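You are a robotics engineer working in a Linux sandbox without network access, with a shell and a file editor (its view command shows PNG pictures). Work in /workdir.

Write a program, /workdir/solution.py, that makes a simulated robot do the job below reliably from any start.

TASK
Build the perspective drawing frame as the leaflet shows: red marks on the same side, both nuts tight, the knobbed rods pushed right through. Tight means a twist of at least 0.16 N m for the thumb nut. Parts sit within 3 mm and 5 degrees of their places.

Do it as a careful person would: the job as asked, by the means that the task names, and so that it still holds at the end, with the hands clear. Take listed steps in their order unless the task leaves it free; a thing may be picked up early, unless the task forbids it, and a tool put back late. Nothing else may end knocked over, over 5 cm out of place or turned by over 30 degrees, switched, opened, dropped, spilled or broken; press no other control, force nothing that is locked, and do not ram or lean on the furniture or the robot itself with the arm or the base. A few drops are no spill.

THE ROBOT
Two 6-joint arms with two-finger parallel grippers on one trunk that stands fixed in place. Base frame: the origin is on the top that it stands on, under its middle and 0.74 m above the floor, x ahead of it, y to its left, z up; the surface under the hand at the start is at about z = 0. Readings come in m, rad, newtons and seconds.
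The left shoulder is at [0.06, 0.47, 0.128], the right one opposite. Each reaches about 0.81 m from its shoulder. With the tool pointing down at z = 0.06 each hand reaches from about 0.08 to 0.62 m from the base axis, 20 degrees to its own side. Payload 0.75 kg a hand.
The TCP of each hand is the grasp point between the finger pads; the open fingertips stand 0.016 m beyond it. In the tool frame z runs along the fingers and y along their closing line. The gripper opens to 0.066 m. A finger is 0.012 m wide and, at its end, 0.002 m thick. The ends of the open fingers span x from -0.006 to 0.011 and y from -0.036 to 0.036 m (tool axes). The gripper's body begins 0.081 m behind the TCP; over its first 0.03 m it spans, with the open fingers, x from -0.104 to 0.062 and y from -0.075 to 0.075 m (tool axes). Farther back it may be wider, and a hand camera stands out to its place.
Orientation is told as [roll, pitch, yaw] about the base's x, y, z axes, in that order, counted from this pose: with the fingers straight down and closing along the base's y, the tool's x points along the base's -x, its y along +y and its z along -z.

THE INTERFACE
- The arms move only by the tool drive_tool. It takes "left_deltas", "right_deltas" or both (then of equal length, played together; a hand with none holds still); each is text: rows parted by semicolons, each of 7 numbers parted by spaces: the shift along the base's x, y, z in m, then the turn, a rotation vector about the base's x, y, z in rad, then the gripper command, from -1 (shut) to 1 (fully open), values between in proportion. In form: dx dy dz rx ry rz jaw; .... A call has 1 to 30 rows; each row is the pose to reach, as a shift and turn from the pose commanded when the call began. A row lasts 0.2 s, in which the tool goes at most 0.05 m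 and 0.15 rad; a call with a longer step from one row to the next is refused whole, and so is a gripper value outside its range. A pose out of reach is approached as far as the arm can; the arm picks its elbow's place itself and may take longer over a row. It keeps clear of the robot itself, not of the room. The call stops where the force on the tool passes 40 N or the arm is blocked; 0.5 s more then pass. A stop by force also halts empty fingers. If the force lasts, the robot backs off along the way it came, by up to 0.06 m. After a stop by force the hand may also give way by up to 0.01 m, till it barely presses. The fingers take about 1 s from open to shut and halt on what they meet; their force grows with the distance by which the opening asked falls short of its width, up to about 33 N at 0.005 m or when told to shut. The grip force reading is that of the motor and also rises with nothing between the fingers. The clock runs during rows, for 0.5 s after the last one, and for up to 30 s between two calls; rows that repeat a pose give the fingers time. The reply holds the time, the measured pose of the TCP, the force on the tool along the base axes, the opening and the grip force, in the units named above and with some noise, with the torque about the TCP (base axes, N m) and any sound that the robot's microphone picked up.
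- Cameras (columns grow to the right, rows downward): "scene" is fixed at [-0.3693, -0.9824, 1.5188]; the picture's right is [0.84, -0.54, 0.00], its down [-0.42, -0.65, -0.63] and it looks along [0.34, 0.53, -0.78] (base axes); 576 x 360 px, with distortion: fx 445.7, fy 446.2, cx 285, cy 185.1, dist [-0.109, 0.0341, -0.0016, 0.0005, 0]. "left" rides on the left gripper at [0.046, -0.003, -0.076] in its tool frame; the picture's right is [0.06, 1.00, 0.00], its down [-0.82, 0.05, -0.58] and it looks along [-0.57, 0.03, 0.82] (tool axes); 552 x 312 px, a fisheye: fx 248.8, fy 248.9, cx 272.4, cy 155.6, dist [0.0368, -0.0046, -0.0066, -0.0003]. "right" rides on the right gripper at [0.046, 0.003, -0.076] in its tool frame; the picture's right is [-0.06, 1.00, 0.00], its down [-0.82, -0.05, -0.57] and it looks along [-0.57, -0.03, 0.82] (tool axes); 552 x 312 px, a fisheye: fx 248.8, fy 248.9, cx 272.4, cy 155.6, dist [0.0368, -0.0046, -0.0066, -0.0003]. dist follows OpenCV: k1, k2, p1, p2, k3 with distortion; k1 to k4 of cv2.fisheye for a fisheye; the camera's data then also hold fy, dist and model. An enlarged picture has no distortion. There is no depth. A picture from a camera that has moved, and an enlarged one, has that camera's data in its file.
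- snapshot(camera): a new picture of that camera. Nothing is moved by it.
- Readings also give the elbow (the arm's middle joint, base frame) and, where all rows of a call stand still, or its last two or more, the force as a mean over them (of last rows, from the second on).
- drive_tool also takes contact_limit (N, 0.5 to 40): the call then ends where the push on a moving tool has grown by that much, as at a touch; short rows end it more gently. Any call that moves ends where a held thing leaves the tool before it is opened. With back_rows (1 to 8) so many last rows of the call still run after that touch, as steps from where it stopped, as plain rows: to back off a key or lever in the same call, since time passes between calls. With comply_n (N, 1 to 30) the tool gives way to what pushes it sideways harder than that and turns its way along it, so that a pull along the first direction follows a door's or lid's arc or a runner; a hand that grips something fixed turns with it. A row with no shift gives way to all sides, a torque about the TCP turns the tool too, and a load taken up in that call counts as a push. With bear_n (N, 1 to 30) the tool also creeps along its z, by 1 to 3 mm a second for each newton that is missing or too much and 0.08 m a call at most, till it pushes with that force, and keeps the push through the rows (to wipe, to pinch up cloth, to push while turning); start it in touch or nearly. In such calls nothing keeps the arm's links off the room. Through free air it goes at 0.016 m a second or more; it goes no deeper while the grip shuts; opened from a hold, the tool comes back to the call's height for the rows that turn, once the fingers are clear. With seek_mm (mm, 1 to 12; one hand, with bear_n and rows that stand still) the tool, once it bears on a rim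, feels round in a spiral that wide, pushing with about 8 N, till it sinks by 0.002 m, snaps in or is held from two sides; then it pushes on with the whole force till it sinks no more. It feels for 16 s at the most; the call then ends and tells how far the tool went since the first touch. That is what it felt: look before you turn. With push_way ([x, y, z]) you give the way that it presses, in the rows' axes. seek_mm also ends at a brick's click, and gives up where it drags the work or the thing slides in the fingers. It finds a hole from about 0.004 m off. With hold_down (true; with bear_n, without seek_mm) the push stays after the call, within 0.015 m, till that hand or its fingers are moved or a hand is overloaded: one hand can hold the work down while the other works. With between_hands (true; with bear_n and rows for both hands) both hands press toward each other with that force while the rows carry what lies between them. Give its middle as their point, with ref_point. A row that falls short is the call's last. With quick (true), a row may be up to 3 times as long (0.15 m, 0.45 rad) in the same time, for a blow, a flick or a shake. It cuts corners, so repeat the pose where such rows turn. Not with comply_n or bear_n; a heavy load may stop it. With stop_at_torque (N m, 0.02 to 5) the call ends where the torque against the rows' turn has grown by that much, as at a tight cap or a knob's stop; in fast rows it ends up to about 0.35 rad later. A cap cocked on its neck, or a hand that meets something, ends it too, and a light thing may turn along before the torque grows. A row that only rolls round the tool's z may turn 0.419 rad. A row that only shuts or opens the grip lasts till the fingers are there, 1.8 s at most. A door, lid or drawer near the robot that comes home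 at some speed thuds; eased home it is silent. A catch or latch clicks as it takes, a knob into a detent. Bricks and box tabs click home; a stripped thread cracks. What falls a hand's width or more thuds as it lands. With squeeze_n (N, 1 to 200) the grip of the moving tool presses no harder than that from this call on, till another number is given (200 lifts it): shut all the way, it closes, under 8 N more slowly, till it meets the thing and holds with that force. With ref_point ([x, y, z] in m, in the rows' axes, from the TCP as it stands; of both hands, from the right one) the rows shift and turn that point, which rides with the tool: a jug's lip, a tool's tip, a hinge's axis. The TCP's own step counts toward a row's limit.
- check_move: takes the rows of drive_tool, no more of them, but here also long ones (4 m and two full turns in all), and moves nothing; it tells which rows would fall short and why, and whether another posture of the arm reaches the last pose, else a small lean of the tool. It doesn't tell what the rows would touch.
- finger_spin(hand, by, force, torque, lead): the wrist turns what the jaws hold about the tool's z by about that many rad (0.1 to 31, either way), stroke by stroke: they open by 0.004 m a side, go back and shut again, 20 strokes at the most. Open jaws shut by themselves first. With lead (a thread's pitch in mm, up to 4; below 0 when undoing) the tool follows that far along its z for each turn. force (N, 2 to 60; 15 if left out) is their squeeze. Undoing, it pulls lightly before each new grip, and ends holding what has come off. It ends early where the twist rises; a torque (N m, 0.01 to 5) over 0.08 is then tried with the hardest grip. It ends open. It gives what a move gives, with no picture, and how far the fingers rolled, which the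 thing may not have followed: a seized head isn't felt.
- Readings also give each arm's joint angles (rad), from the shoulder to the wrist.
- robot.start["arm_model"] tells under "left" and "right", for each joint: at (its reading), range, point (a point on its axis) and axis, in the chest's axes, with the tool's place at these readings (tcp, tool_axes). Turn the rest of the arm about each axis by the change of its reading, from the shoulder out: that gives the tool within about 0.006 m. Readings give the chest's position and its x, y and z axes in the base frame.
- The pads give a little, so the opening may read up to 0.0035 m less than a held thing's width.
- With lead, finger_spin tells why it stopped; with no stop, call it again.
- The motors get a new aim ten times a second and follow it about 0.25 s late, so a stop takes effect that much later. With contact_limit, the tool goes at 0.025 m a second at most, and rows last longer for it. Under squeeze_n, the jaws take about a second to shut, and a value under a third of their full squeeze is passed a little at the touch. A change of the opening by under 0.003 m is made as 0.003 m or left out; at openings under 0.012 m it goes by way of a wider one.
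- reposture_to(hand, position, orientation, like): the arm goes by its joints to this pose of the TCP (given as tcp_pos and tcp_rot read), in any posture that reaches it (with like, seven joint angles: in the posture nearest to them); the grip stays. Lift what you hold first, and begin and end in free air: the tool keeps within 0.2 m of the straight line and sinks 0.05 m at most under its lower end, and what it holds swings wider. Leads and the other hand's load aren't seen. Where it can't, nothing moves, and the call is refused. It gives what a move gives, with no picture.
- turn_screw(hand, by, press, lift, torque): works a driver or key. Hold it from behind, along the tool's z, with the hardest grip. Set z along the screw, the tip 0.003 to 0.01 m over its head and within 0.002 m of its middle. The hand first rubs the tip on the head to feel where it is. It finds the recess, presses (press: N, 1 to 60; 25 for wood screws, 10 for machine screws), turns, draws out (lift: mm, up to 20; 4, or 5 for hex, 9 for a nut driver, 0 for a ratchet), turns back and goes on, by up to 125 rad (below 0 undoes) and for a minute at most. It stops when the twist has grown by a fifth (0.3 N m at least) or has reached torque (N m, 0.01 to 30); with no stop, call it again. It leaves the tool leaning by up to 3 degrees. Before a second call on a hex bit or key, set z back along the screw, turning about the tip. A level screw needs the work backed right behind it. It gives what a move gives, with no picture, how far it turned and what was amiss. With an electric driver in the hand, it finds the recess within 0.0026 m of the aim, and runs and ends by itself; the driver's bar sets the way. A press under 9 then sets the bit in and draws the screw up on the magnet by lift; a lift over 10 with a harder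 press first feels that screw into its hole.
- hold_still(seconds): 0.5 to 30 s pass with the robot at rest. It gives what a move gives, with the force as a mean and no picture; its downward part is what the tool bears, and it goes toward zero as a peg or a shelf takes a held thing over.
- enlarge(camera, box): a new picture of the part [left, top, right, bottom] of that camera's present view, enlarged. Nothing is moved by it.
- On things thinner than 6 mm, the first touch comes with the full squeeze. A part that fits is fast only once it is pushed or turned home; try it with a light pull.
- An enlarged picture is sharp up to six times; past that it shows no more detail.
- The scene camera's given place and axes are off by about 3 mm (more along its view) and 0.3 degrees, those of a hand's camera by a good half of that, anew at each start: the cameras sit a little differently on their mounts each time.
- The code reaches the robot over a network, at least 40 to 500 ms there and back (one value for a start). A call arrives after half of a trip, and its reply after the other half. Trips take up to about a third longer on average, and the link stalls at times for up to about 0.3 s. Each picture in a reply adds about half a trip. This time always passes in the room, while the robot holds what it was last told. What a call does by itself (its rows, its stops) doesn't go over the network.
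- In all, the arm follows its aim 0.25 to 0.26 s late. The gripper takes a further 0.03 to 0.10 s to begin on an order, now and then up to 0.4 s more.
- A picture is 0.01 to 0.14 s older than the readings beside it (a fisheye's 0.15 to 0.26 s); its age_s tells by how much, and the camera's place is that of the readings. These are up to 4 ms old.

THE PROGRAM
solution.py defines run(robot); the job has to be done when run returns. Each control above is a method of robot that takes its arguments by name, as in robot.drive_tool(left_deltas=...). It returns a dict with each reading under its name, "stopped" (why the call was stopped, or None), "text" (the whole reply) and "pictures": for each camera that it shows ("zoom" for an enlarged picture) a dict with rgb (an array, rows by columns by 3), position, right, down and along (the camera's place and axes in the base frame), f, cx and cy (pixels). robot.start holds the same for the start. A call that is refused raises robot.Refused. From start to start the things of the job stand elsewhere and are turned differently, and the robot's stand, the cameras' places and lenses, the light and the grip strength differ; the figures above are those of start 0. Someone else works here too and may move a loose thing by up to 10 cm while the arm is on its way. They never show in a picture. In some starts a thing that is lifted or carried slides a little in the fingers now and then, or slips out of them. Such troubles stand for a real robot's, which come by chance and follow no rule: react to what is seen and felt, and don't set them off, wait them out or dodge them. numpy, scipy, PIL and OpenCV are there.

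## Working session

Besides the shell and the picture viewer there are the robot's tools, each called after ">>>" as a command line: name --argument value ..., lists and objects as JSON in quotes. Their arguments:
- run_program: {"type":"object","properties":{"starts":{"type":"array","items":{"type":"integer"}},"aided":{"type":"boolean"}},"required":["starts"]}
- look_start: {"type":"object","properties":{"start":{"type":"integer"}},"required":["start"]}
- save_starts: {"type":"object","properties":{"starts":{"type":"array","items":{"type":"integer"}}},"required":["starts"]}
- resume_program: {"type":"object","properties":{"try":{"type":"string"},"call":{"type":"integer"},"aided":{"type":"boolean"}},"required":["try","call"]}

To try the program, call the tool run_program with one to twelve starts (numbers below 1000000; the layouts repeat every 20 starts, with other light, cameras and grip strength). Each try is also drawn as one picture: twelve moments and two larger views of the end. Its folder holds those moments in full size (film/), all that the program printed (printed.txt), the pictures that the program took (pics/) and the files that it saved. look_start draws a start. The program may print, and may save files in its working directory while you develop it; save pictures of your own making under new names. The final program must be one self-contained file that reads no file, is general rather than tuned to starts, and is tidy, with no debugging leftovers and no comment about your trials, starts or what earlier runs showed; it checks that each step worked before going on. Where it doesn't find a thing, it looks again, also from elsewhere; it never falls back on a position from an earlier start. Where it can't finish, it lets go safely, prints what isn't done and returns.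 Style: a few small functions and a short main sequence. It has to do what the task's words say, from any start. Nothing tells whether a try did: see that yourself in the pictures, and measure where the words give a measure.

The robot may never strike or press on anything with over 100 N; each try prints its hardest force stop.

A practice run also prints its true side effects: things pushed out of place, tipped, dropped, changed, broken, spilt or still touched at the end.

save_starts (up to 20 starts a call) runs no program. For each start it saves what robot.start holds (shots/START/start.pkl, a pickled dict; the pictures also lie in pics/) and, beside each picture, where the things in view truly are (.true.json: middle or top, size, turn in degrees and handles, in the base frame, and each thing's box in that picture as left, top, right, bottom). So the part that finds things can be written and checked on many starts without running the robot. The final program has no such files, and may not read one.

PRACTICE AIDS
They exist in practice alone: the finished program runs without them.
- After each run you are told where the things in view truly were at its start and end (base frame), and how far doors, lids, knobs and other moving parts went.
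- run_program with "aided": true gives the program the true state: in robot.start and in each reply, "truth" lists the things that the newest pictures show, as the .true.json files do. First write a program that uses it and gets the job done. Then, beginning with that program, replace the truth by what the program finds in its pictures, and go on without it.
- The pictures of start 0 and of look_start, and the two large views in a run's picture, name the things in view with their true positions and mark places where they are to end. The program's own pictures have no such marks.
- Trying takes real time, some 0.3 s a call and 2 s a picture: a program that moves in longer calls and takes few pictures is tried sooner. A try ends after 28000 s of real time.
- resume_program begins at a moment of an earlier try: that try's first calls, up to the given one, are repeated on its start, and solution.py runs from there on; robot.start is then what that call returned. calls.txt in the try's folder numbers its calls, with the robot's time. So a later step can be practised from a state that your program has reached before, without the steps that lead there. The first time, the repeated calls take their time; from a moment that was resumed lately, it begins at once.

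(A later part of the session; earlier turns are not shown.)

```bash
cd /workdir; cp -r src keep/src_052; wc -l src/*.py; ls runs | tail -15; ls runs/052_start452 runs/052_start452/film
```

```text
   103 src/a_geom.py
    71 src/b_kin.py
   161 src/c_shape.py
   197 src/d_parts.py
   376 src/e_vision.py
   245 src/f_arm.py
    75 src/g_room.py
   282 src/h_world.py
   178 src/i_carry.py
   178 src/j_board.py
   481 src/k_build.py
    43 src/l_check.py
   124 src/m_main.py
  2514 total
048_start443
048_start444
049_start410
050_start410
051_start324
052_start301
052_start445
052_start446
052_start447
052_start448
052_start449
052_start450
052_start451
052_start452
052_start453
runs/052_start452:
calls.txt
film
film.png
log.pkl
o0007.jpg
o0009.jpg
o0010.jpg
o0011.jpg
o0013.jpg
o0015.jpg
o0017.jpg
o0020.jpg
o0022.jpg
o0023.jpg
o0024.jpg
o0026.jpg
o0028.jpg
o0030.jpg
o0034.jpg
o0038.jpg
o0041.jpg
o0050.jpg
o0054.jpg
o0062.jpg
o0066.jpg
o0074.jpg
o0076.jpg
o0085.jpg
o0090.jpg
o0092.jpg
o0093.jpg
o0094.jpg
o0096.jpg
o0098.jpg
o0100.jpg
o0103.jpg
o0105.jpg
o0106.jpg
o0107.jpg
o0109.jpg
o0111.jpg
o0113.jpg
o0115.jpg
o0123.jpg
o0125.jpg
o0132.jpg
o0136.jpg
o0138.jpg
o0145.jpg
o0147.jpg
o0149.jpg
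o0152.jpg
o0156.jpg
o0159.jpg
o0161.jpg
o0167.jpg
o0169.jpg
o0172.jpg
o0175.jpg
o0179.jpg
o0182.jpg
o0184.jpg
o0191.jpg
o0194.jpg
o0196.jpg
o0199.jpg
o0203.jpg
o0206.jpg
o0208.jpg
o0215.jpg
o0218.jpg
o0220.jpg
o0223.jpg
o0227.jpg
o0230.jpg
o0232.jpg
o0238.jpg
o0241.jpg
o0243.jpg
o0246.jpg
o0250.jpg
o0255.jpg
o0257.jpg
o0263.jpg
o0265.jpg
o0267.jpg
o0270.jpg
o0274.jpg
o0277.jpg
o0279.jpg
o0284.jpg
o0286.jpg
o0289.jpg
o0291.jpg
o0299.jpg
o0309.jpg
o0318.jpg
o0327.jpg
o0336.jpg
o0345.jpg
o0355.jpg
o0380.jpg
o0383.jpg
o0389.jpg
o0391.jpg
o0392.jpg
o0393.jpg
o0395.jpg
o0397.jpg
o0399.jpg
o0402.jpg
o0404.jpg
o0405.jpg
o0406.jpg
o0408.jpg
o0410.jpg
o0412.jpg
o0414.jpg
o0416.jpg
o0418.jpg
o0421.jpg
o0423.jpg
o0426.jpg
o0428.jpg
o0431.jpg
o0433.jpg
o0439.jpg
o0449.jpg
o0451.jpg
o0457.jpg
o0459.jpg
o0462.jpg
o0464.jpg
o0472.jpg
o0482.jpg
o0492.jpg
o0502.jpg
o0512.jpg
o0522.jpg
o0533.jpg
o0564.jpg
o0566.jpg
o0571.jpg
o0573.jpg
o0575.jpg
o0591.jpg
o0593.jpg
o0595.jpg
o0606.jpg
o0638.jpg
o0642.jpg
o0645.jpg
o0647.jpg
o0652.jpg
o0654.jpg
o0657.jpg
o0673.jpg
o0675.jpg
o0677.jpg
o0708.jpg
o0712.jpg
o0716.jpg
o0718.jpg
o0724.jpg
o0727.jpg
o0729.jpg
o0732.jpg
o0736.jpg
o0739.jpg
o0741.jpg
o0747.jpg
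o0749.jpg
o0751.jpg
o0754.jpg
o0757.jpg
o0760.jpg
o0763.jpg
o0765.jpg
o0768.jpg
o0771.jpg
o0775.jpg
o0778.jpg
o0780.jpg
o0783.jpg
o0786.jpg
o0789.jpg
o0793.jpg
o0795.jpg
o0798.jpg
o0801.jpg
o0806.jpg
o0808.jpg
o0810.jpg
o0813.jpg
o0816.jpg
o0819.jpg
o0822.jpg
o0824.jpg
o0827.jpg
o0830.jpg
o0833.jpg
o0836.jpg
o0838.jpg
o0841.jpg
o0844.jpg
o0847.jpg
o0850.jpg
o0852.jpg
o0855.jpg
o0857.jpg
o0860.jpg
o0863.jpg
o0866.jpg
o0870.jpg
o0874.jpg
o0876.jpg
o0877.jpg
o0878.jpg
o0880.jpg
o0882.jpg
o0884.jpg
o0887.jpg
o0889.jpg
o0890.jpg
o0891.jpg
o0893.jpg
o0895.jpg
o0897.jpg
o0900.jpg
o0902.jpg
o0903.jpg
o0904.jpg
o0906.jpg
o0908.jpg
o0910.jpg
o0913.jpg
o0915.jpg
o0916.jpg
o0917.jpg
o0919.jpg
o0921.jpg
o0923.jpg
o0926.jpg
o0930.jpg
o0932.jpg
o0933.jpg
o0934.jpg
o0936.jpg
o0938.jpg
o0940.jpg
o0943.jpg
o0945.jpg
o0946.jpg
o0947.jpg
o0949.jpg
o0951.jpg
o0953.jpg
o0956.jpg
o0958.jpg
o0959.jpg
o0960.jpg
o0962.jpg
o0964.jpg
o0966.jpg
o0969.jpg
o0971.jpg
o0972.jpg
o0973.jpg
o0975.jpg
o0977.jpg
o0979.jpg
o0982.jpg
o0985.jpg
o0990.jpg
o0992.jpg
o0993.jpg
o0994.jpg
o0996.jpg
o0998.jpg
o1000.jpg
o1003.jpg
o1005.jpg
o1006.jpg
o1007.jpg
o1009.jpg
o1011.jpg
o1013.jpg
o1016.jpg
o1018.jpg
o1019.jpg
o1020.jpg
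o1022.jpg
o1024.jpg
o1026.jpg
o1029.jpg
o1031.jpg
o1032.jpg
o1033.jpg
o1035.jpg
o1037.jpg
o1039.jpg
o1042.jpg
o1046.jpg
o1048.jpg
o1049.jpg
o1050.jpg
o1052.jpg
o1054.jpg
o1056.jpg
o1059.jpg
o1061.jpg
o1062.jpg
o1063.jpg
o1065.jpg
o1067.jpg
o1069.jpg
o1072.jpg
o1074.jpg
o1076.jpg
o1077.jpg
o1078.jpg
o1080.jpg
o1082.jpg
o1084.jpg
o1087.jpg
o1089.jpg
o1090.jpg
o1091.jpg
o1093.jpg
o1095.jpg
o1097.jpg
pics
printed.txt
solution.py
state0039.b64
state0133.b64
state0157.b64
state0180.b64
state0204.b64
state0228.b64
state0251.b64
state0275.b64
state0378.b64
state0429.b64
state0561.b64
state0643.b64
state0713.b64
state0737.b64
state0804.b64
trace.txt

runs/052_start452/film:
00_0s.png
01_46s.png
02_161s.png
03_263s.png
04_422s.png
05_650s.png
06_997s.png
07_1263s.png
08_1554s.png
09_1916s.png
10_2360s.png
11_2801s.png
```

```bash
cd /workdir; cat runs/052_start452/printed.txt | tail -40; wc runs/052_start452/trace.txt; tail -90 runs/052_start452/trace.txt | cut -c1-220
```

```text
A thumb nut is tightened with about 0.23 N m.
A thumb nut is tightened with about 0.25 N m.
The frame is not finished: lost: peep sight. Not built in: peep sight.
  1929  28108 162679 runs/052_start452/trace.txt
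[1047 2628s]    l n15 to (200.0 100.0 290.0) miss (0.1 -1.8 0.9)(0.3 0.3 -0.1) F(-1.6 4.8 -4.3) op 66.0 sag(-1 -1 1 5 0 1) 
[1048 2628s]    fit@1048 left hand 1.00x263 moved (-0.0 0.0 0.0)(-0.0 -0.0 0.0) 
[1051 2633s]    l n10 to (380.0 200.0 290.0) miss (1.4 0.1 0.1)(-0.3 -0.0 -0.1) F(4.9 -5.2 3.6) op 66.0 sag(0 -1 1 1 -0 -1) 
[1052 2633s]    fit@1052 left hand 1.00x263 moved (-0.0 0.0 0.0)(-0.0 -0.0 -0.0) 
[1053 2637s]    l n11 to (420.0 400.0 290.0) miss (-1.2 0.2 0.8)(0.0 0.1 0.1) F(3.9 -1.2 1.6) op 66.0 sag(-1 -1 2 1 1 -0) 
[1054 2637s]    fit@1054 left hand 1.00x263 moved (0.0 0.0 0.0)(-0.0 0.0 -0.0) 
[1055 2641s]    l n14 to (220.0 450.0 290.0) miss (-0.4 0.3 -0.4)(0.0 -0.5 0.1) F(3.0 -0.9 2.5) op 66.0 sag(-1 -0 1 1 -6 1) 
[1056 2641s]    fit@1056 left hand 0.98x263 moved (-0.0 0.0 0.0)(-0.0 -0.0 -0.0) 
[1057 2644s]    l n6 to (200.0 420.0 290.0) miss (0.6 0.3 0.3)(-0.1 0.4 -0.1) F(1.7 0.6 2.8) op 66.0 sag(-0 1 1 3 -1 -0) 
[1058 2649s]    r n18 to (120.0 -250.0 290.0) miss (0.9 -0.8 0.9)(-0.2 0.2 -0.1) F(-1.1 -2.9 -1.7) op 66.0 sag(0 1 -0 1 1 -8) 
[1059 2649s]    fit@1059 right hand 1.00x263 moved (0.0 -0.0 -0.0)(0.0 0.0 0.0) 
[1060 2653s]    r n15 to (200.0 -100.0 290.0) miss (-0.5 -0.7 -0.8)(-0.0 0.1 0.6) F(-2.3 -5.9 -4.3) op 66.0 sag(0 0 -1 -0 1 1) 
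[1061 2653s]    fit@1061 right hand 1.00x263 moved (-0.0 -0.0 0.0)(0.0 -0.0 0.0) 
[1064 2658s]    r n9 to (380.0 -200.0 290.0) miss (-0.5 1.8 -0.4)(0.2 -0.1 -0.1) F(4.2 4.4 3.0) op 66.0 sag(-0 2 -2 2 0 -1) 
[1065 2658s]    fit@1065 right hand 1.00x263 moved (-0.0 -0.0 0.0)(0.0 -0.0 0.0) 
[1066 2662s]    r n11 to (420.0 -400.0 290.0) miss (-0.8 0.4 -0.0)(0.0 -0.0 -0.2) F(3.9 0.5 1.6) op 66.0 sag(-1 2 -2 2 -0 -3) 
[1067 2662s]    fit@1067 right hand 0.99x263 moved (-0.0 -0.0 0.0)(0.0 -0.0 -0.0) 
[1068 2666s]    r n14 to (220.0 -450.0 290.0) miss (-0.1 -0.3 1.4)(0.0 -0.1 0.1) F(2.5 1.5 3.0) op 66.0 sag(-1 2 -0 2 -2 -2) 
[1069 2666s]    fit@1069 right hand 0.99x263 moved (-0.0 -0.0 0.0)(0.0 -0.0 0.0) 
[1069 2666s]    fit@1046 board 0.98x159 moved (8.6 -5.7 -3.2)(-0.2 -0.9 0.4) 
[1069 2666s]    fit@1048 board 1.00x230 moved (-2.6 -0.6 -1.2)(0.3 -0.0 -0.0) 
[1069 2666s]    fit@1049 board 0.99x120 moved (-0.2 0.0 -0.1)(0.0 0.0 0.0) 
[1069 2666s]    fit@1050 board 0.99x157 moved (0.1 0.1 0.2)(-0.0 -0.2 0.0) 
[1069 2666s]    fit@1052 board 1.00x109 moved (0.1 0.7 -0.4)(0.0 -0.1 -0.0) 
[1069 2666s]    fit@1059 board 0.89x134 moved (4.4 -1.3 2.5)(0.0 -0.1 -0.5) 
[1069 2666s]    fit@1061 board 1.00x224 moved (-0.8 -0.3 -2.3)(-0.6 -0.0 -0.0) 
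[1069 2666s]    fit@1062 board 0.96x112 moved (-0.1 -0.1 -0.0)(-0.0 0.0 -0.0) 
[1069 2666s]    fit@1063 board 1.00x94 moved (-0.1 -0.0 -0.1)(-0.0 0.0 -0.0) 
[1069 2666s]    fit@1065 board 0.55x87 moved (0.0 0.2 0.2)(0.0 0.0 -0.0) REJECTED
[1069 2666s]    fit@1069 board 0.00x0 moved (0.0 0.0 0.0)(0.0 0.0 0.0) REJECTED
[1069 2666s]    fit@1046 stand 0.99x120 moved (0.5 0.5 0.7)(-0.1 -0.1 0.1) 
[1069 2666s]    fit@1048 stand 0.99x162 moved (0.3 -0.1 -0.2)(-0.1 0.1 -0.1) 
[1069 2666s]    fit@1049 stand 0.97x60 moved (-0.0 -0.1 0.0)(-0.0 0.0 -0.0) 
[1069 2666s]    fit@1050 stand 1.00x18 moved (-0.0 0.0 -0.0)(0.0 0.0 0.0) 
[1069 2666s]    fit@1052 stand 1.00x130 moved (-0.3 0.4 -0.2)(0.1 -0.0 0.0) 
[1069 2666s]    fit@1054 stand 1.00x76 moved (0.1 0.1 -0.1)(0.0 0.0 0.0) 
[1069 2666s]    fit@1056 stand 1.00x75 moved (-0.0 -0.5 0.8)(-0.1 0.1 0.0) 
[1069 2666s]    fit@1061 stand 0.42x5 moved (0.3 -0.1 -0.0)(-0.0 -0.0 -0.0) REJECTED
[1069 2666s]    fit@1062 stand 0.24x3 moved (0.1 -0.4 -0.6)(-0.1 0.0 -0.0) REJECTED
[1069 2666s]    fit@1069 stand 0.00x0 moved (0.0 0.0 0.0)(0.0 0.0 0.0) REJECTED
[1069 2666s] stays -> peep sight GONE
[1069 2666s] candidates -> peep sight [(3, '(20.4 44.8 52.0)')]
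[1070 2698s]    r n6 to (200.0 -420.0 290.0) miss (0.6 0.2 -0.8)(-0.1 -0.1 -0.1) F(2.4 -0.8 2.7) op 66.0 sag(-0 2 -1 -0 -4 -4) 
[1071 2705s]    l n25 to (59.4 138.2 251.0) miss (-0.1 -1.5 0.9)(-0.4 0.2 0.1) F(1.1 0.4 2.0) op 66.0 sag(-0 -1 2 -4 2 2) 
[1072 2705s] finds -> peep sight NOT FOUND
[1072 2705s]    fit@1049 rest 0.76x12 moved (-3.7 -0.4 -2.5)(0.1 0.2 -0.1) 
[1072 2705s]    fit@1059 rest 0.98x85 moved (-2.6 1.2 -2.8)(-0.2 0.3 0.3) 
[1072 2705s]    fit@1061 rest 0.92x83 moved (-3.8 0.6 2.4)(-0.3 -0.1 0.0) 
[1072 2705s]    fit@1062 rest 0.95x106 moved (0.6 0.5 -1.6)(1.0 0.0 0.2) 
[1072 2705s]    fit@1063 rest 0.60x15 moved (0.0 -0.1 0.0)(0.0 -0.0 -0.0) REJECTED
[1072 2705s]    fit@1065 rest 0.98x207 moved (0.5 -4.5 -2.2)(-0.5 0.0 -0.2) 
[1072 2705s]    fit@1067 rest 0.96x232 moved (-0.7 -0.0 -0.3)(-0.1 -0.1 -0.0) 
[1072 2705s]    fit@1069 rest 0.93x84 moved (-0.1 0.7 0.5)(0.1 0.2 0.0) 
[1072 2705s]    fit@1048 leaflet 1.00x22 moved (-0.7 0.7 -1.9)(-0.1 0.2 0.2) 
[1072 2705s]    fit@1049 leaflet 0.86x258 moved (-5.9 0.2 3.9)(-0.4 0.7 -0.8) 
[1072 2705s]    fit@1050 leaflet 1.00x178 moved (0.7 -0.0 0.2)(0.0 0.2 0.1) 
[1072 2705s]    fit@1052 leaflet 0.85x116 moved (-1.9 2.1 -1.0)(0.2 -0.1 -0.1) 
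[1072 2705s]    fit@1054 leaflet 0.88x32 moved (1.0 -0.1 1.3)(-0.1 0.0 -0.0) 
[1072 2705s]    fit@1061 leaflet 1.00x22 moved (-1.3 0.4 -1.3)(-0.1 0.1 0.1) 
[1072 2705s]    fit@1062 leaflet 0.95x232 moved (-2.2 -0.3 1.8)(0.2 -0.0 -0.0) 
[1072 2705s]    fit@1063 leaflet 0.84x166 moved (0.5 0.6 0.2)(0.0 0.0 0.0) 
[1072 2705s]    fit@1065 leaflet 1.00x128 moved (-2.0 -1.8 -0.7)(-0.2 -0.1 -0.0) 
[1072 2705s]    fit@1067 leaflet 1.00x46 moved (-0.8 1.1 1.8)(0.2 0.1 0.0) 
[1073 2714s]    l n28 to (150.0 330.0 290.0) miss (-0.8 1.0 -1.7)(0.3 -0.1 -0.2) F(-1.4 -0.2 -2.5) op 66.0 sag(-1 0 1 1 -1 -0) 
[1074 2714s]    fit@1074 left hand 0.99x263 moved (0.0 0.0 0.0)(-0.0 0.0 -0.0) 
[1075 2718s]    l n15 to (270.0 140.0 290.0) miss (-0.3 -0.4 0.0)(0.0 0.0 0.0) F(-2.7 3.9 -3.8) op 66.0 sag(-2 -0 1 2 0 0) 
[1076 2718s]    fit@1076 left hand 1.00x263 moved (0.0 0.0 0.0)(-0.0 0.0 -0.0) 
[1079 2725s]    l n12 to (400.0 280.0 290.0) miss (0.7 -0.1 -1.1)(0.2 0.1 -0.1) F(-3.6 1.5 -2.7) op 66.0 sag(-1 -0 -0 5 2 -1) 
[1080 2725s]    fit@1080 left hand 1.00x263 moved (-0.0 0.0 0.0)(-0.0 -0.0 -0.0) 
[1081 2730s]    l n18 to (360.0 500.0 290.0) miss (0.4 0.1 0.3)(-0.2 -0.1 0.1) F(4.6 -0.9 3.2) op 66.0 sag(-0 -0 -0 1 1 -0) 
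[1082 2730s]    fit@1082 left hand 0.99x263 moved (0.0 0.0 0.0)(-0.0 0.0 -0.0) 
[1083 2735s]    l n18 to (300.0 330.0 290.0) miss (0.3 1.2 1.3)(0.0 0.0 -0.0) F(3.4 -1.0 3.3) op 66.0 sag(1 0 1 -2 -3 -0) 
[1084 2735s]    fit@1084 left hand 1.00x263 moved (-0.0 -0.0 0.0)(0.0 -0.0 -0.0) 
[1085 2739s]    l n11 to (200.0 420.0 290.0) miss (-1.9 0.1 0.1)(0.2 0.1 0.1) F(1.5 -2.1 2.6) op 66.0 sag(-1 -0 1 -1 -0 0) 
[1086 2746s]    r n14 to (150.0 -330.0 290.0) miss (-0.1 -1.0 -1.2)(-0.1 0.4 0.1) F(-0.1 -1.3 -2.2) op 66.0 sag(0 0 -2 -5 -0 -3) 
[1087 2746s]    fit@1087 right hand 1.00x263 moved (0.0 -0.0 0.0)(0.0 0.0 0.0) 
[1088 2750s]    r n15 to (270.0 -140.0 290.0) miss (-0.7 0.9 2.0)(0.6 0.2 0.1) F(-2.9 -4.4 -3.0) op 66.0 sag(-1 2 -0 4 3 -1) 
[1089 2750s]    fit@1089 right hand 1.00x263 moved (0.0 -0.0 0.0)(0.0 0.0 0.0) 
[1092 2757s]    r n12 to (400.0 -280.0 290.0) miss (0.7 -1.6 -1.2)(-0.1 -0.3 0.0) F(-1.6 -1.2 -1.2) op 66.0 sag(-0 0 -1 2 -3 -0) 
[1093 2757s]    fit@1093 right hand 0.99x263 moved (-0.0 -0.0 -0.0)(0.0 -0.0 0.0) 
[1094 2762s]    r n18 to (360.0 -500.0 290.0) miss (-0.2 1.1 0.0)(0.0 0.1 -0.2) F(4.3 0.0 3.4) op 66.0 sag(-0 1 -1 3 -1 -3) 
[1095 2762s]    fit@1095 right hand 1.00x263 moved (-0.0 -0.0 0.0)(0.0 -0.0 0.0) 
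[1096 2768s]    r n18 to (300.0 -330.0 290.0) miss (-0.2 -0.1 0.0)(-0.2 0.1 0.1) F(4.0 1.0 1.6) op 66.0 sag(-0 2 -1 3 -1 -1) 
[1097 2768s]    fit@1097 right hand 0.99x263 moved (-0.0 -0.0 -0.0)(0.0 -0.0 0.0) 
[1097 2768s] stays -> peep sight GONE
[1097 2768s] candidates -> peep sight []
[1097 2768s] finds -> peep sight NOT FOUND
[1097 2768s] TROUBLE in recover lost: peep sight
[1098 2801s]    r n11 to (200.0 -420.0 290.0) miss (-0.6 -0.1 -0.0)(0.1 -0.1 -0.4) F(2.3 0.7 2.9) op 66.0 sag(-1 2 -1 3 -3 -9) 
[1098 2801s] cpu 765.678235942
```

```bash
cd /workdir; grep -n "peep" runs/052_start452/trace.txt | grep -v "fit@" | cut -c1-200 | head -40; grep -n "TROUBLE" runs/052_start452/trace.txt
```

```text
1114:[737 1736s] install ===== peep sight
1115:[737 1736s] fetch peep sight (253.2 175.9 45.0) yaw -59.0 z (0.0 0.0 1.0) by left tilt 16 w 5 cost 1.1 cpu 217
1151:[752 1772s] peck -> peep sight aside (0.0 0.0) False (4.1 0.1 17.2)
1161:[755 1779s] peck -> peep sight aside (0.0 0.0) False (4.1 0.3 17.1)
1171:[758 1787s] peck -> peep sight aside (0.0 0.0) False (3.9 -0.2 17.9)
1181:[761 1794s] peck -> peep sight aside (0.0 -0.6) False (3.6 -0.6 17.8)
1199:[766 1804s] peck -> peep sight aside (0.0 0.6) False (3.8 0.9 17.3)
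1209:[769 1812s] peck -> peep sight aside (-0.6 0.0) False (2.4 -1.1 17.2)
1219:[772 1819s] peck -> peep sight aside (0.6 0.0) False (4.5 0.2 16.8)
1230:[776 1829s] peck -> peep sight aside (-0.6 -0.6) False (2.8 0.2 16.6)
1248:[781 1840s] peck -> peep sight aside (-0.6 0.6) False (2.7 0.8 16.3)
1258:[784 1847s] peck -> peep sight aside (0.6 -0.6) False (4.3 0.0 16.7)
1268:[787 1855s] peck -> peep sight aside (0.6 0.6) False (4.5 0.7 16.4)
1278:[790 1862s] peck -> peep sight aside (-1.2 0.0) False (2.8 0.1 16.5)
1297:[796 1875s] peck -> peep sight aside (1.2 0.0) False (4.1 0.4 16.8)
1307:[799 1883s] peck -> peep sight aside (0.0 -1.2) False (3.7 -1.2 16.4)
1317:[802 1890s] peck -> peep sight aside (0.0 1.2) False (3.5 2.5 18.0)
1323:[804 1893s] TROUBLE in install the peep sight does not go into its seat
1325:[804 1893s] install ===== peep sight
1351:[811 1906s] peck -> peep sight aside (0.0 0.0) False (3.9 -0.2 16.4)
1361:[814 1913s] peck -> peep sight aside (0.0 0.0) False (3.3 0.2 16.4)
1371:[817 1921s] peck -> peep sight aside (0.0 0.0) False (4.4 0.1 16.9)
1381:[820 1929s] peck -> peep sight aside (0.0 -0.6) False (3.7 -0.3 17.3)
1399:[825 1940s] peck -> peep sight aside (0.0 0.6) False (2.6 0.3 16.6)
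1409:[828 1947s] peck -> peep sight aside (-0.6 0.0) False (3.5 -0.9 16.6)
1419:[831 1954s] peck -> peep sight aside (0.6 0.0) False (4.9 0.7 16.3)
1429:[834 1962s] peck -> peep sight aside (-0.6 -0.6) False (2.8 0.1 17.4)
1447:[839 1973s] peck -> peep sight aside (-0.6 0.6) False (2.8 1.5 18.1)
1457:[842 1980s] peck -> peep sight aside (0.6 -0.6) False (5.5 0.4 18.5)
1467:[845 1988s] peck -> peep sight aside (0.6 0.6) False (5.3 1.6 18.3)
1477:[848 1995s] peck -> peep sight aside (-1.2 0.0) False (3.3 -0.1 17.1)
1495:[853 2006s] peck -> peep sight aside (1.2 0.0) True (2.0 -0.6 11.9)
1552:[870 2041s] TROUBLE in install the peep sight is not where it was
1596:[897 2092s] stays -> peep sight GONE
1597:[897 2092s] candidates -> peep sight []
1598:[897 2092s] finds -> peep sight NOT FOUND
1641:[923 2185s] stays -> peep sight GONE
1642:[923 2185s] candidates -> peep sight [(-1, '(-54.2 -2.8 -0.1)')]
1645:[926 2225s] finds -> peep sight NOT FOUND
1646:[926 2225s] TROUBLE in recover lost: peep sight
152:[85 279s] TROUBLE in push_board the board is not where it was
647:[383 978s] TROUBLE in fetch the nut is not where it was
648:[383 978s] TROUBLE in install the nut is not where it was
1323:[804 1893s] TROUBLE in install the peep sight does not go into its seat
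1552:[870 2041s] TROUBLE in install the peep sight is not where it was
1646:[926 2225s] TROUBLE in recover lost: peep sight
1740:[985 2424s] TROUBLE in recover lost: peep sight
1834:[1042 2613s] TROUBLE in recover lost: peep sight
1927:[1097 2768s] TROUBLE in recover lost: peep sight
```

```bash
cd /workdir; cat src/h_world.py src/i_carry.py
```

```text
# ---------------------------------------------------------------- finding things and getting about

# Stations above the table: x, y (mirrored for the right arm), and the hand's yaw and tilt in degrees.
SURVEY = ((0.12, 0.25, 70, 0), (0.20, 0.10, 30, 0), (0.38, 0.20, 10, 10), (0.42, 0.40, 0, 5), (0.22, 0.45, 0, -5))
SECOND_SURVEY = ((0.15, 0.33, 110, 0), (0.27, 0.14, 70, 10), (0.40, 0.28, -30, 12), (0.36, 0.50, 50, 0),
                 (0.30, 0.33, -40, 0))
PARK, HIGH = (0.20, 0.42, 0, 0), 0.29
SIGHT_LINE = rot(-Y * 18 * DEG) @ Z
FROM_ABOVE = [(-0.2, 0, 1), (-0.6, 0, 1), (-0.4, 0.5, 1), (-0.4, -0.5, 1), (0.2, 0.4, 1), (0.2, -0.4, 1)]
FACING_THE_ROBOT = (-120 * DEG, -60 * DEG)
ON_TOP, LEANING = spread((6, 6, 0), (0, 0, 4)), spread((6, 6, 10), (9, 9, 4))
SLACK = {"upright": spread((0.5, 0.5, 0.3), (0.3, 0.3, 1)), "rod": spread((0.5, 0.5, 0.3), (2.5, 2.5, 0)),
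         "peep sight": spread((0.7, 0.7, 0.3), (2, 2, 2)), "knobbed rod": spread((0.4, 0.7, 3), (0.3, 0.1, 0))}


def overhead(side, x, y, yaw, tilt):
    """The hand's pose at a station."""
    return pose(rot(Z * SIDE[side] * yaw * DEG) @ rot(-Y * tilt * DEG) @ DOWN, (x, -SIDE[side] * y, HIGH))


def in_axes(T, cov):
    """A pose covariance given about some frame, in the axes of a body that stands at T in that frame."""
    R = T[:3, :3].T
    carry = np.block([[R, R @ np.cross(np.eye(3), T[:3, 3]).T], [np.zeros((3, 3)), R]])
    return carry @ cov @ carry.T


class Thing(Body):
    """A thing on the table. A part knows its seat once it is built in, and its origin and destination once gripped."""

    def __init__(self, name, T=None, parent=None):
        self.kind = KINDS[name]
        super().__init__(name, self.kind.shape, T, parent)
        self.seat, self.origin, self.destination, self.misses = None, None, None, []

    @property
    def built(self):
        return self.seat is not None

    def yaws(self, rest):
        """The range of turns on the table that covers all the ways in which it can look."""
        if self.name == "leaflet":
            return FACING_THE_ROBOT
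        return 0, 2 * math.pi / (len(self.kind.twins) if rest[2, 2] > 0.9 else 1)

    @property
    def middle(self):
        return apply(self.world, self.shape.skin.mean(0))

    def surroundings(self, reach):
        """The area of the table that it may have got to, with its middle no farther off than this."""
        reach += norm(self.shape.skin.mean(0))
        return self.middle[:2] - reach, self.middle[:2] + reach


class World:
    """The arms, and what is known of the things before them."""

    def __init__(self, robot):
        self.robot, self.belief, self.things, self.in_work = robot, Belief(), [], None
        self.arms = [Arm(robot, side, self.belief) for side in SIDE]
        self.trunk = Body("robot", robot_shape())

    def named(self, name):
        return [thing for thing in self.things if thing.name == name]

    def other(self, arm):
        return self.arms[arm is self.arms[0]]

    def obstacles(self, without=None):
        return [self.trunk] + [thing for thing in self.things if without not in thing.chain()]

    def travel(self, arm, T):
        """Take the hand to a pose along a free way."""
        tool = merged([arm.hand] + [arm.held] * bool(arm.held), inv(arm.hand.T))
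        tool.add(hand_shape(round(arm.jaw / MM)), np.eye(4))
        room = Room(arm.side, self.obstacles(arm.held) + [self.other(arm).hand])
        ends = arm.hand.true_q, arm.joints_for(T)
        path = room.route(tool, *ends, 0.15) or room.route(tool, *ends, 0.02)
        if not path:
            raise Trouble(f"the {arm.side} arm finds no free way")
        rows = []
        for a, b in zip(path, path[1:]):
            count = int(max(sweep(a, b) / 0.03, np.abs(b - a).max() / 0.13)) + 1
            rows += [a + (b - a) * share for share in np.r_[np.arange(1, count), count - 0.3, count] / count]
        arm.go(rows)

    def park(self, arm):
        T = overhead(arm.side, *PARK)
        if norm(gap(arm.hand.T, T)[:3]) > 0.03:
            self.travel(arm, T)

    def fit(self, view, body, least=0.6):
        view.recall()
        return self.belief.fit(view, body, self.things + [view.camera.parent], least)

    def nudged(self, thing, mm):
        """Allow for the thing having been nudged sideways by about this much."""
        self.belief.loosen(thing, in_axes(pose(thing.T[:3, :3]), spread((mm, mm, 0), (0, 0, 0.4 * mm))))

    def confirm(self, arm, thing, point, half_angle):
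        """Correct the poses of a thing and of what it stands in; it has to be found."""
        view, chain = arm.picture(point, half_angle), thing.chain()[::-1]
        for mm, loose in ((1, 0), (4, 1)):
            for body in chain[:-1] or chain:
                self.nudged(body, mm)
            self.belief.loosen(thing, spread(3, 2) * loose * bool(thing.parent))
            if [self.fit(view, body).share for body in chain][-1] >= 0.6:
                return
        raise Trouble(f"the {thing.name} is not where it was")

    def now(self):
        """Set the models of the hands back to the present, after work on older pictures."""
        for arm in self.arms:
            arm.update(arm.reply)

    def survey(self, stations):
        """Pictures of the whole table from both hands."""
        views = []
        for arm in self.arms:
            self.park(self.other(arm))
            arm.jaw = OPEN
            for station in stations:
                self.travel(arm, overhead(arm.side, *station))
                views.append(arm.picture(apply(arm.hand.T, 0.3 * Z), 0.6))
                self.fit(views[-1], arm.hand, 0.7)
                if station is stations[1]:
                    views += [arm.picture((0.55, 0, 0.1), 0.7), arm.picture((0.5, 0, 0), 0.4)]
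        return views

    def look_from(self, point, sides, distance, half_angle):
        """A picture of the point from one of these sides, by whichever hand gets there with ease."""
        turns = [(side, swing(SIGHT_LINE, -side) @ rot(SIGHT_LINE * roll * DEG))
                 for side in unit(sides) for roll in range(0, 360, 15)]
        poses = np.array([pose(R, point + side * distance - R @ LENS) for side, R in turns])
        options = [(cost, arm, T) for arm in self.arms
                   for cost, T in zip(strain(arm.side, poses), poses) if cost < np.inf]
        for _, arm, T in sorted(options, key=lambda option: option[0]):
            if Room(arm.side, self.obstacles()).clearance(hand_shape(66), arm.joints_for(T)) >= ROOMY:
                self.park(self.other(arm))
                arm.jaw = OPEN
                self.travel(arm, T)
                return arm.picture(point, half_angle)
        raise Trouble("no place is found to look from")

    def look_round(self, point):
        """Pictures of the place round a point from several sides, each set right by the large things in it."""
        views = []
        for side in FROM_ABOVE:
            with contextlib.suppress(Trouble):
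                views.append(self.look_from(point, [side], 0.33, 0.6))
                for thing in self.things:
                    if not thing.kind.holds:
                        self.fit(views[-1], thing, 0.7)
        return views

    def take_in(self, thing, views):
        """Correct the pose of a thing from all the pictures."""
        for view in views:
            self.fit(view, thing, 0.7)
        self.now()


class Search:
    """Looks for a thing, with all that it carries, in a set of pictures."""

    def __init__(self, world, thing, views, load=(), area=TABLE):
        self.world, self.thing, self.views, self.area = world, thing, views, area
        self.known = [other for other in world.things if thing not in other.chain()]
        family = [thing, *load] + [other for other in world.things if thing in other.chain()[1:]]
        self.shape, self.taken = merged(family, inv(thing.world)), merged(self.known + [world.trunk])
        self.middle, self.colour = thing.shape.skin.mean(0), COLOURS.get(thing.name)

    def own_terms(self, T, doubt):
        """A covariance about the middle of the thing, along the table's axes, in the thing's own terms."""
        return in_axes(pose(T[:3, :3]) @ shift(-self.middle), doubt)

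    def support(self, view, T, doubt=ON_TOP):
        """How well a picture bears out that the thing stands about there, and the pose that fits it best."""
        view.recall()
        model, cov = Body("model", self.shape, T), self.own_terms(T, doubt) + spread(1, 0.5)
        fit = Fit(view, model, [model], cov, self.known + [view.camera.parent]).search()
        like = sample(likeness(view, self.colour, 3), fit.pixels[None]).mean() if fit.seen else 0
        self.world.now()
        return fit.seen * (fit.share * min(0.5 + like, 1) - 0.65), model.T

    def sightings(self, rests):
        """Views and poses worth a closer fit: first the best of each picture, then the second best, and so on."""
        seen = []
        for view in self.views:
            view.recall()
            covers = merged(self.known + [view.camera.parent])
            spots = []
            for rest in rests:
                spots += sightings(view, self.shape, self.colour, rest, covers, self.area, self.thing.yaws(rest))
            seen += [(rank, -score, view, T) for rank, (score, T) in enumerate(sorted(spots, key=lambda s: -s[0]))]
        return [(view, T) for _, _, view, T in sorted(seen, key=lambda s: s[:2])]

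    def same(self, A, B):
        skin = self.shape.skin
        return any(np.abs(apply(A @ twin, skin) - apply(B, skin)).max() < 0.012 for twin in self.thing.kind.twins)

    def settle(self, T, doubt, views):
        """Take it that the thing stands about at this pose, and correct that from the pictures."""
        self.thing.T, self.thing.parent = T, None
        self.world.belief.reset(self.thing, self.own_terms(T, doubt))
        self.world.take_in(self.thing, views)

    def stays(self):
        """Whether the pictures show the thing about where it was."""
        if sum(self.support(view, self.thing.world)[0] - 0.5 for view in self.views) < 0:
            return False
        self.world.nudged(self.thing, 3)
        self.world.take_in(self.thing, self.views)
        return True

    def vacant(self, T):
        """Whether nothing else is known to stand there."""
        core = apply(T, 0.6 * self.thing.shape.skin + 0.4 * self.middle)
        return self.taken.distance(apply(T, [self.middle]), 0.01) > 0 and self.taken.distance(core, 0) > -0.004

    def candidates(self, rests, doubt):
        """Poses that the pictures agree on, best first, each with its score and its best view."""
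        found, enough = [], len(self.views) * (3 if doubt is LEANING else 1)
        for count, (view, T) in enumerate(self.sightings(rests)):
            if not any(self.same(T, other) for _, _, other in found):
                score, T = self.support(view, T, doubt)
                if score > 2 and self.vacant(T):
                    score += sum(max(self.support(other, T, doubt)[0], -5) for other in self.views if other is not view)
                    found.append((score, view, T))
            if count >= enough and any(score > 15 for score, _, _ in found):
                break
        return sorted(found, key=lambda f: -f[0])

    def closer(self, T):
        """A closer picture of the thing, if it stands at this pose."""
        middle = apply(T, self.middle)
        sides = [side for side in FROM_ABOVE
                 if not self.taken.hides(middle + 0.3 * unit(side), middle + [0.008 * Z], 0.005)]
        return self.world.look_from(middle, sides or FROM_ABOVE, 0.28, 0.3)

    def finds(self, rests, doubt=ON_TOP):
        """Place the thing where the pictures show it to rest; a faint sighting has to stand a closer look."""
        for score, view, T in self.candidates(rests, doubt)[:4]:
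            if score < 60:
                try:
                    view = self.closer(T)
                except Trouble:
                    continue
                close, T = self.support(view, T, doubt)
                score = close + np.clip(score, 0, 16)
            if score > 10:
                rest = max(rests, key=lambda rest: rest[2, :3] @ T[2, :3] - abs(rest[2, 3] - T[2, 3]))
                level = flat(*T[:2, 3], yaw_of(T @ inv(rest))) @ rest
                self.settle(level if doubt is ON_TOP else T, doubt, dict.fromkeys([view] + self.views))
                if doubt is LEANING:
                    self.settle(self.thing.T, doubt, self.views)
                return True
        return False


def find_all(world):
    """Look over the table till every thing of the job is found."""
    missing, views = ["board", "stand", "rest", "rail", "leaflet", "nut", "nut", "post"], []
    for arm in world.arms:
        arm.rise(HIGH)
    for stations in (SURVEY, SECOND_SURVEY):
        views += world.survey(stations)
        for name in list(missing):
            thing = Thing(name)
            load = [Thing(kind, T, thing) for kind, T in STOCK.get(name, [])]
            if Search(world, thing, views, load).finds(thing.kind.rests):
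                missing.remove(name)
                world.things += [thing, *load]
                for part in load:
                    world.belief.reset(part, SLACK[part.name])
        if not missing:
            return
    if missing != ["leaflet"]:
        raise Trouble("not found: " + ", ".join(missing))


# ---------------------------------------------------------------- choosing how to carry a part

BACK, LIFT, HOVER = 0.055, 0.04, 0.03
GAPE, ELBOW_ROOM = 0.018, 0.03
FINGERTIP = np.array([(-1.1, 0, 16.1), (8.9, 0, 16.1)]) * MM
Carry = collections.namedtuple("Carry", "cost arm hold goal")
Relay = collections.namedtuple("Relay", "cost carry parent pose")


def strain(side, T):
    """A cost for hand poses that grows as joints near their limits."""
    margin = leeway(joint_angles(side, T))
    return np.where(margin.min(-1) > 0.07, (np.maximum(1 - margin / 0.45, 0) ** 2).sum(-1), np.inf)


def station_poses(T, out):
    """Where the hand passes as it comes to grip at T, or lets go there, and as it carries the part along out."""
    drawn = [T + np.pad(out[..., None] * share, [(0, 0)] * (out.ndim - 1) + [(0, 1), (3, 0)]) for share in (0.5, 1)]
    return [T, T @ shift(-Z * BACK / 2), T @ shift(-Z * BACK)] + drawn


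def station_strain(side, T, out):
    return sum(strain(side, P) for P in station_poses(T, out))


def open_hand(hold):
    return hand_shape(round(min(hold.width + GAPE, OPEN) / MM))


def station_cost(room, hold, T, out):
    """A cost that grows as the hand comes closer to things; endless where it would touch them."""
    least = ROOMY
    for P in station_poses(T, out):
        least = min(least, room.clearance(open_hand(hold), joint_angles(room.side, P)))
        if least < 0.002:
            return np.inf
    return 4 * max(1 - least / 0.012, 0) ** 2


def off_the_top(hold, T, below):
    """The hold on a part at T, raised where need be to keep the fingertips off the table and off a shape below."""
    tips = apply(T @ hold.pose, np.vstack([FINGERTIP + Y * side * (hold.width + GAPE) / 2 for side in (-1, 1)]))
    lack = 0.0025 - below.distance(tips, min(tips[:, 2].min(), 0.0025))
    if not 0 < lack < 0.009:
        return hold
    return Hold(inv(T) @ shift(Z * lack) @ T @ hold.pose, hold.width, hold.cost + lack / 0.008, hold.overlap - lack)


def holds_at(part, T, below):
    return [off_the_top(hold, T, below) for hold in part.kind.holds + part.kind.spare_holds]


def shunning(part, T):
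    """A cost for gripping the part with the hand at or near a pose in which it has missed it."""
    return sum(2 * math.exp(-(norm(gap(miss, T) / np.repeat([0.03, 0.6], 3))) ** 2) for miss in part.misses)


def plan_carry(world, part, start, goals, depth=0, arms=None, ways=None, planned=(), lift=LIFT):
    """The best arm, hold and goal for taking the part from start (None: it is held) to one of the goal poses."""
    ways, goals = ways or part.kind.holds + part.kind.spare_holds, np.array(goals)
    if start is not None:
        below = merged(world.obstacles(part))
        ways = [off_the_top(hold, start, below) for hold in ways]
    outs = goals[:, :3, 2] * (depth + HOVER) if depth else np.tile(Z * LIFT, (len(goals), 1))
    grips, best = np.array([hold.pose for hold in ways]), Carry(np.inf, None, None, None)
    for arm in arms or world.arms:
        room = Room(arm.side, [*world.obstacles(part), *planned])
        costs = [hold.cost for hold in ways] + station_strain(arm.side, goals[:, None] @ grips, outs[:, None]) / 2
        if start is not None:
            costs += station_strain(arm.side, start @ grips, Z * lift) / 3

        @functools.cache
        def taking(k):
            if start is None:
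                return 0
            return station_cost(room, ways[k], start @ grips[k], Z * lift) + shunning(part, start @ grips[k])

        for g, k in zip(*np.unravel_index(np.argsort(costs, None), costs.shape)):
            if costs[g, k] >= best.cost - 0.1:
                break
            if costs[g, k] + taking(k) < best.cost:
                cost = costs[g, k] + taking(k) + station_cost(room, ways[k], goals[g] @ grips[k], outs[g])
                best = Carry(cost, arm, ways[k], g) if cost < best.cost else best
    return best


def rest_of(part):
    """The way in which the part rests on a flat top."""
    return max(part.kind.rests, key=lambda rest: rest[2, :3] @ part.world[2, :3])


def top_height(board, part, T):
    """The height of the free top, table or the board's slab, on which a part can rest at T; None if there is none."""
    on_board = inv(board.world) @ T
    skin = apply(on_board, part.shape.skin)[:, :2] / MM
    if (np.abs(skin - (0, -30)) < (112, 62)).all() and np.linalg.norm(skin - (0, -75), axis=1).min() > 12:
        return 25 * MM
    return 0 if board.shape.apart(part.shape, on_board, ELBOW_ROOM) >= ELBOW_ROOM else None


def free_spots(world, part, rests, near, keep_off=()):
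    """Poses at which the part can rest, spot by spot and ever sparser away from near."""
    board = world.named("board")[0]
    others = merged([body for body in world.obstacles(part) if body is not board] + list(keep_off))
    rests = [shift(-apply(rest, part.shape.skin.mean(0)) * (1, 1, 0)) @ rest for rest in rests]
    grid, found = np.mgrid[0.07:0.5:0.02, -0.5:0.5:0.025].reshape(2, -1).T, []
    for place in sorted(grid, key=lambda place: norm(place - near[:2])):
        if any(norm(place - other) < 0.004 * len(found) for other in found):
            continue
        spots = []
        for rest, spin in itertools.product(rests, spins(8)):
            T = flat(*place, 0) @ spin @ rest
            height = top_height(board, part, T)
            if height is not None:
                T = shift(Z * height) @ T
                new = not any(np.allclose(T, spot @ twin) for spot in spots for twin in part.kind.twins)
                if new and others.apart(part.shape, T, ELBOW_ROOM) >= ELBOW_ROOM:
                    spots.append(T)
        if spots:
            found.append(place)
            yield spots


def places(world, part):
    """Where the part can be left for a new grip: the stand and one of its free holes, or None and a pose on a top."""
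    stand = world.named("stand")[0]
    for name, T in STAND_HOLES:
        if name == part.name and not any(t.parent is stand and norm(gap(t.T, T)[:3]) < 0.01 for t in world.things):
            yield stand, T
    for spots in free_spots(world, part, part.kind.rests, np.array([0.2, 0.0])):
        yield from ((None, spot) for spot in spots)


@functools.cache
def alike(name):
    """Which holds on a part come to the same, for its symmetry."""
    kind = KINDS[name]
    grips = np.array([hold.pose for hold in kind.holds + kind.spare_holds])
    return np.any([np.abs(twin @ grips[:, None] - grips).max((2, 3)) < 1e-6 for twin in kind.twins], 0)


def grip_costs(rooms, part, T, out=Z * LIFT):
    """By arm and hold, what it costs to take the part from T or to leave it there."""
    ways = holds_at(part, T, rooms[0].shape)
    grips = T @ np.array([hold.pose for hold in ways])
    costs = np.array([station_strain(room.side, grips, out) / 2 for room in rooms])
    for a, k in np.argwhere(costs < np.inf):
        costs[a, k] += ways[k].cost / 2 + station_cost(rooms[a], ways[k], grips[k], out)
    return np.where(alike(part.name), costs[:, None], np.inf).min(-1)


def plan_relay(world, part, goal, depth):
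    """How to carry the part to a place from which it can be taken on to its goal, be it by way of further places."""
    rooms = [Room(arm.side, world.obstacles(part)) for arm in world.arms]
    taking, onward = grip_costs(rooms, part, part.world), grip_costs(rooms, part, goal, goal[:3, 2] * (depth + HOVER))
    onward[:, len(part.kind.holds):] = np.inf
    spots, costs = [], np.zeros((0, *taking.shape))

    def via(other):
        return (costs + other).min((1, 2), initial=np.inf)

    for parent, T in places(world, part):
        spots.append((parent, T, parent.world @ T if parent else T))
        costs = np.concatenate([costs, [grip_costs(rooms, part, spots[-1][2])]])
        if taking.min() == np.inf or np.isfinite(via(taking) + via(onward)).sum() >= 8:
            break
    for _ in range(3):
        totals = via(taking) + via(onward)
        for k in np.argsort(totals)[:min(np.isfinite(totals).sum(), 12)]:
            parent, T, spot = spots[k]
            ways = holds_at(part, spot, rooms[0].shape)
            carry = plan_carry(world, part, part.world, spot @ part.kind.twins, ways=ways)
            if carry.arm:
                return Relay(totals[k], carry, parent, T @ part.kind.twins[carry.goal])
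        onward = (costs + via(onward)[:, None, None]).min(0, initial=np.inf)
    return Relay(np.inf, None, None, None)
```

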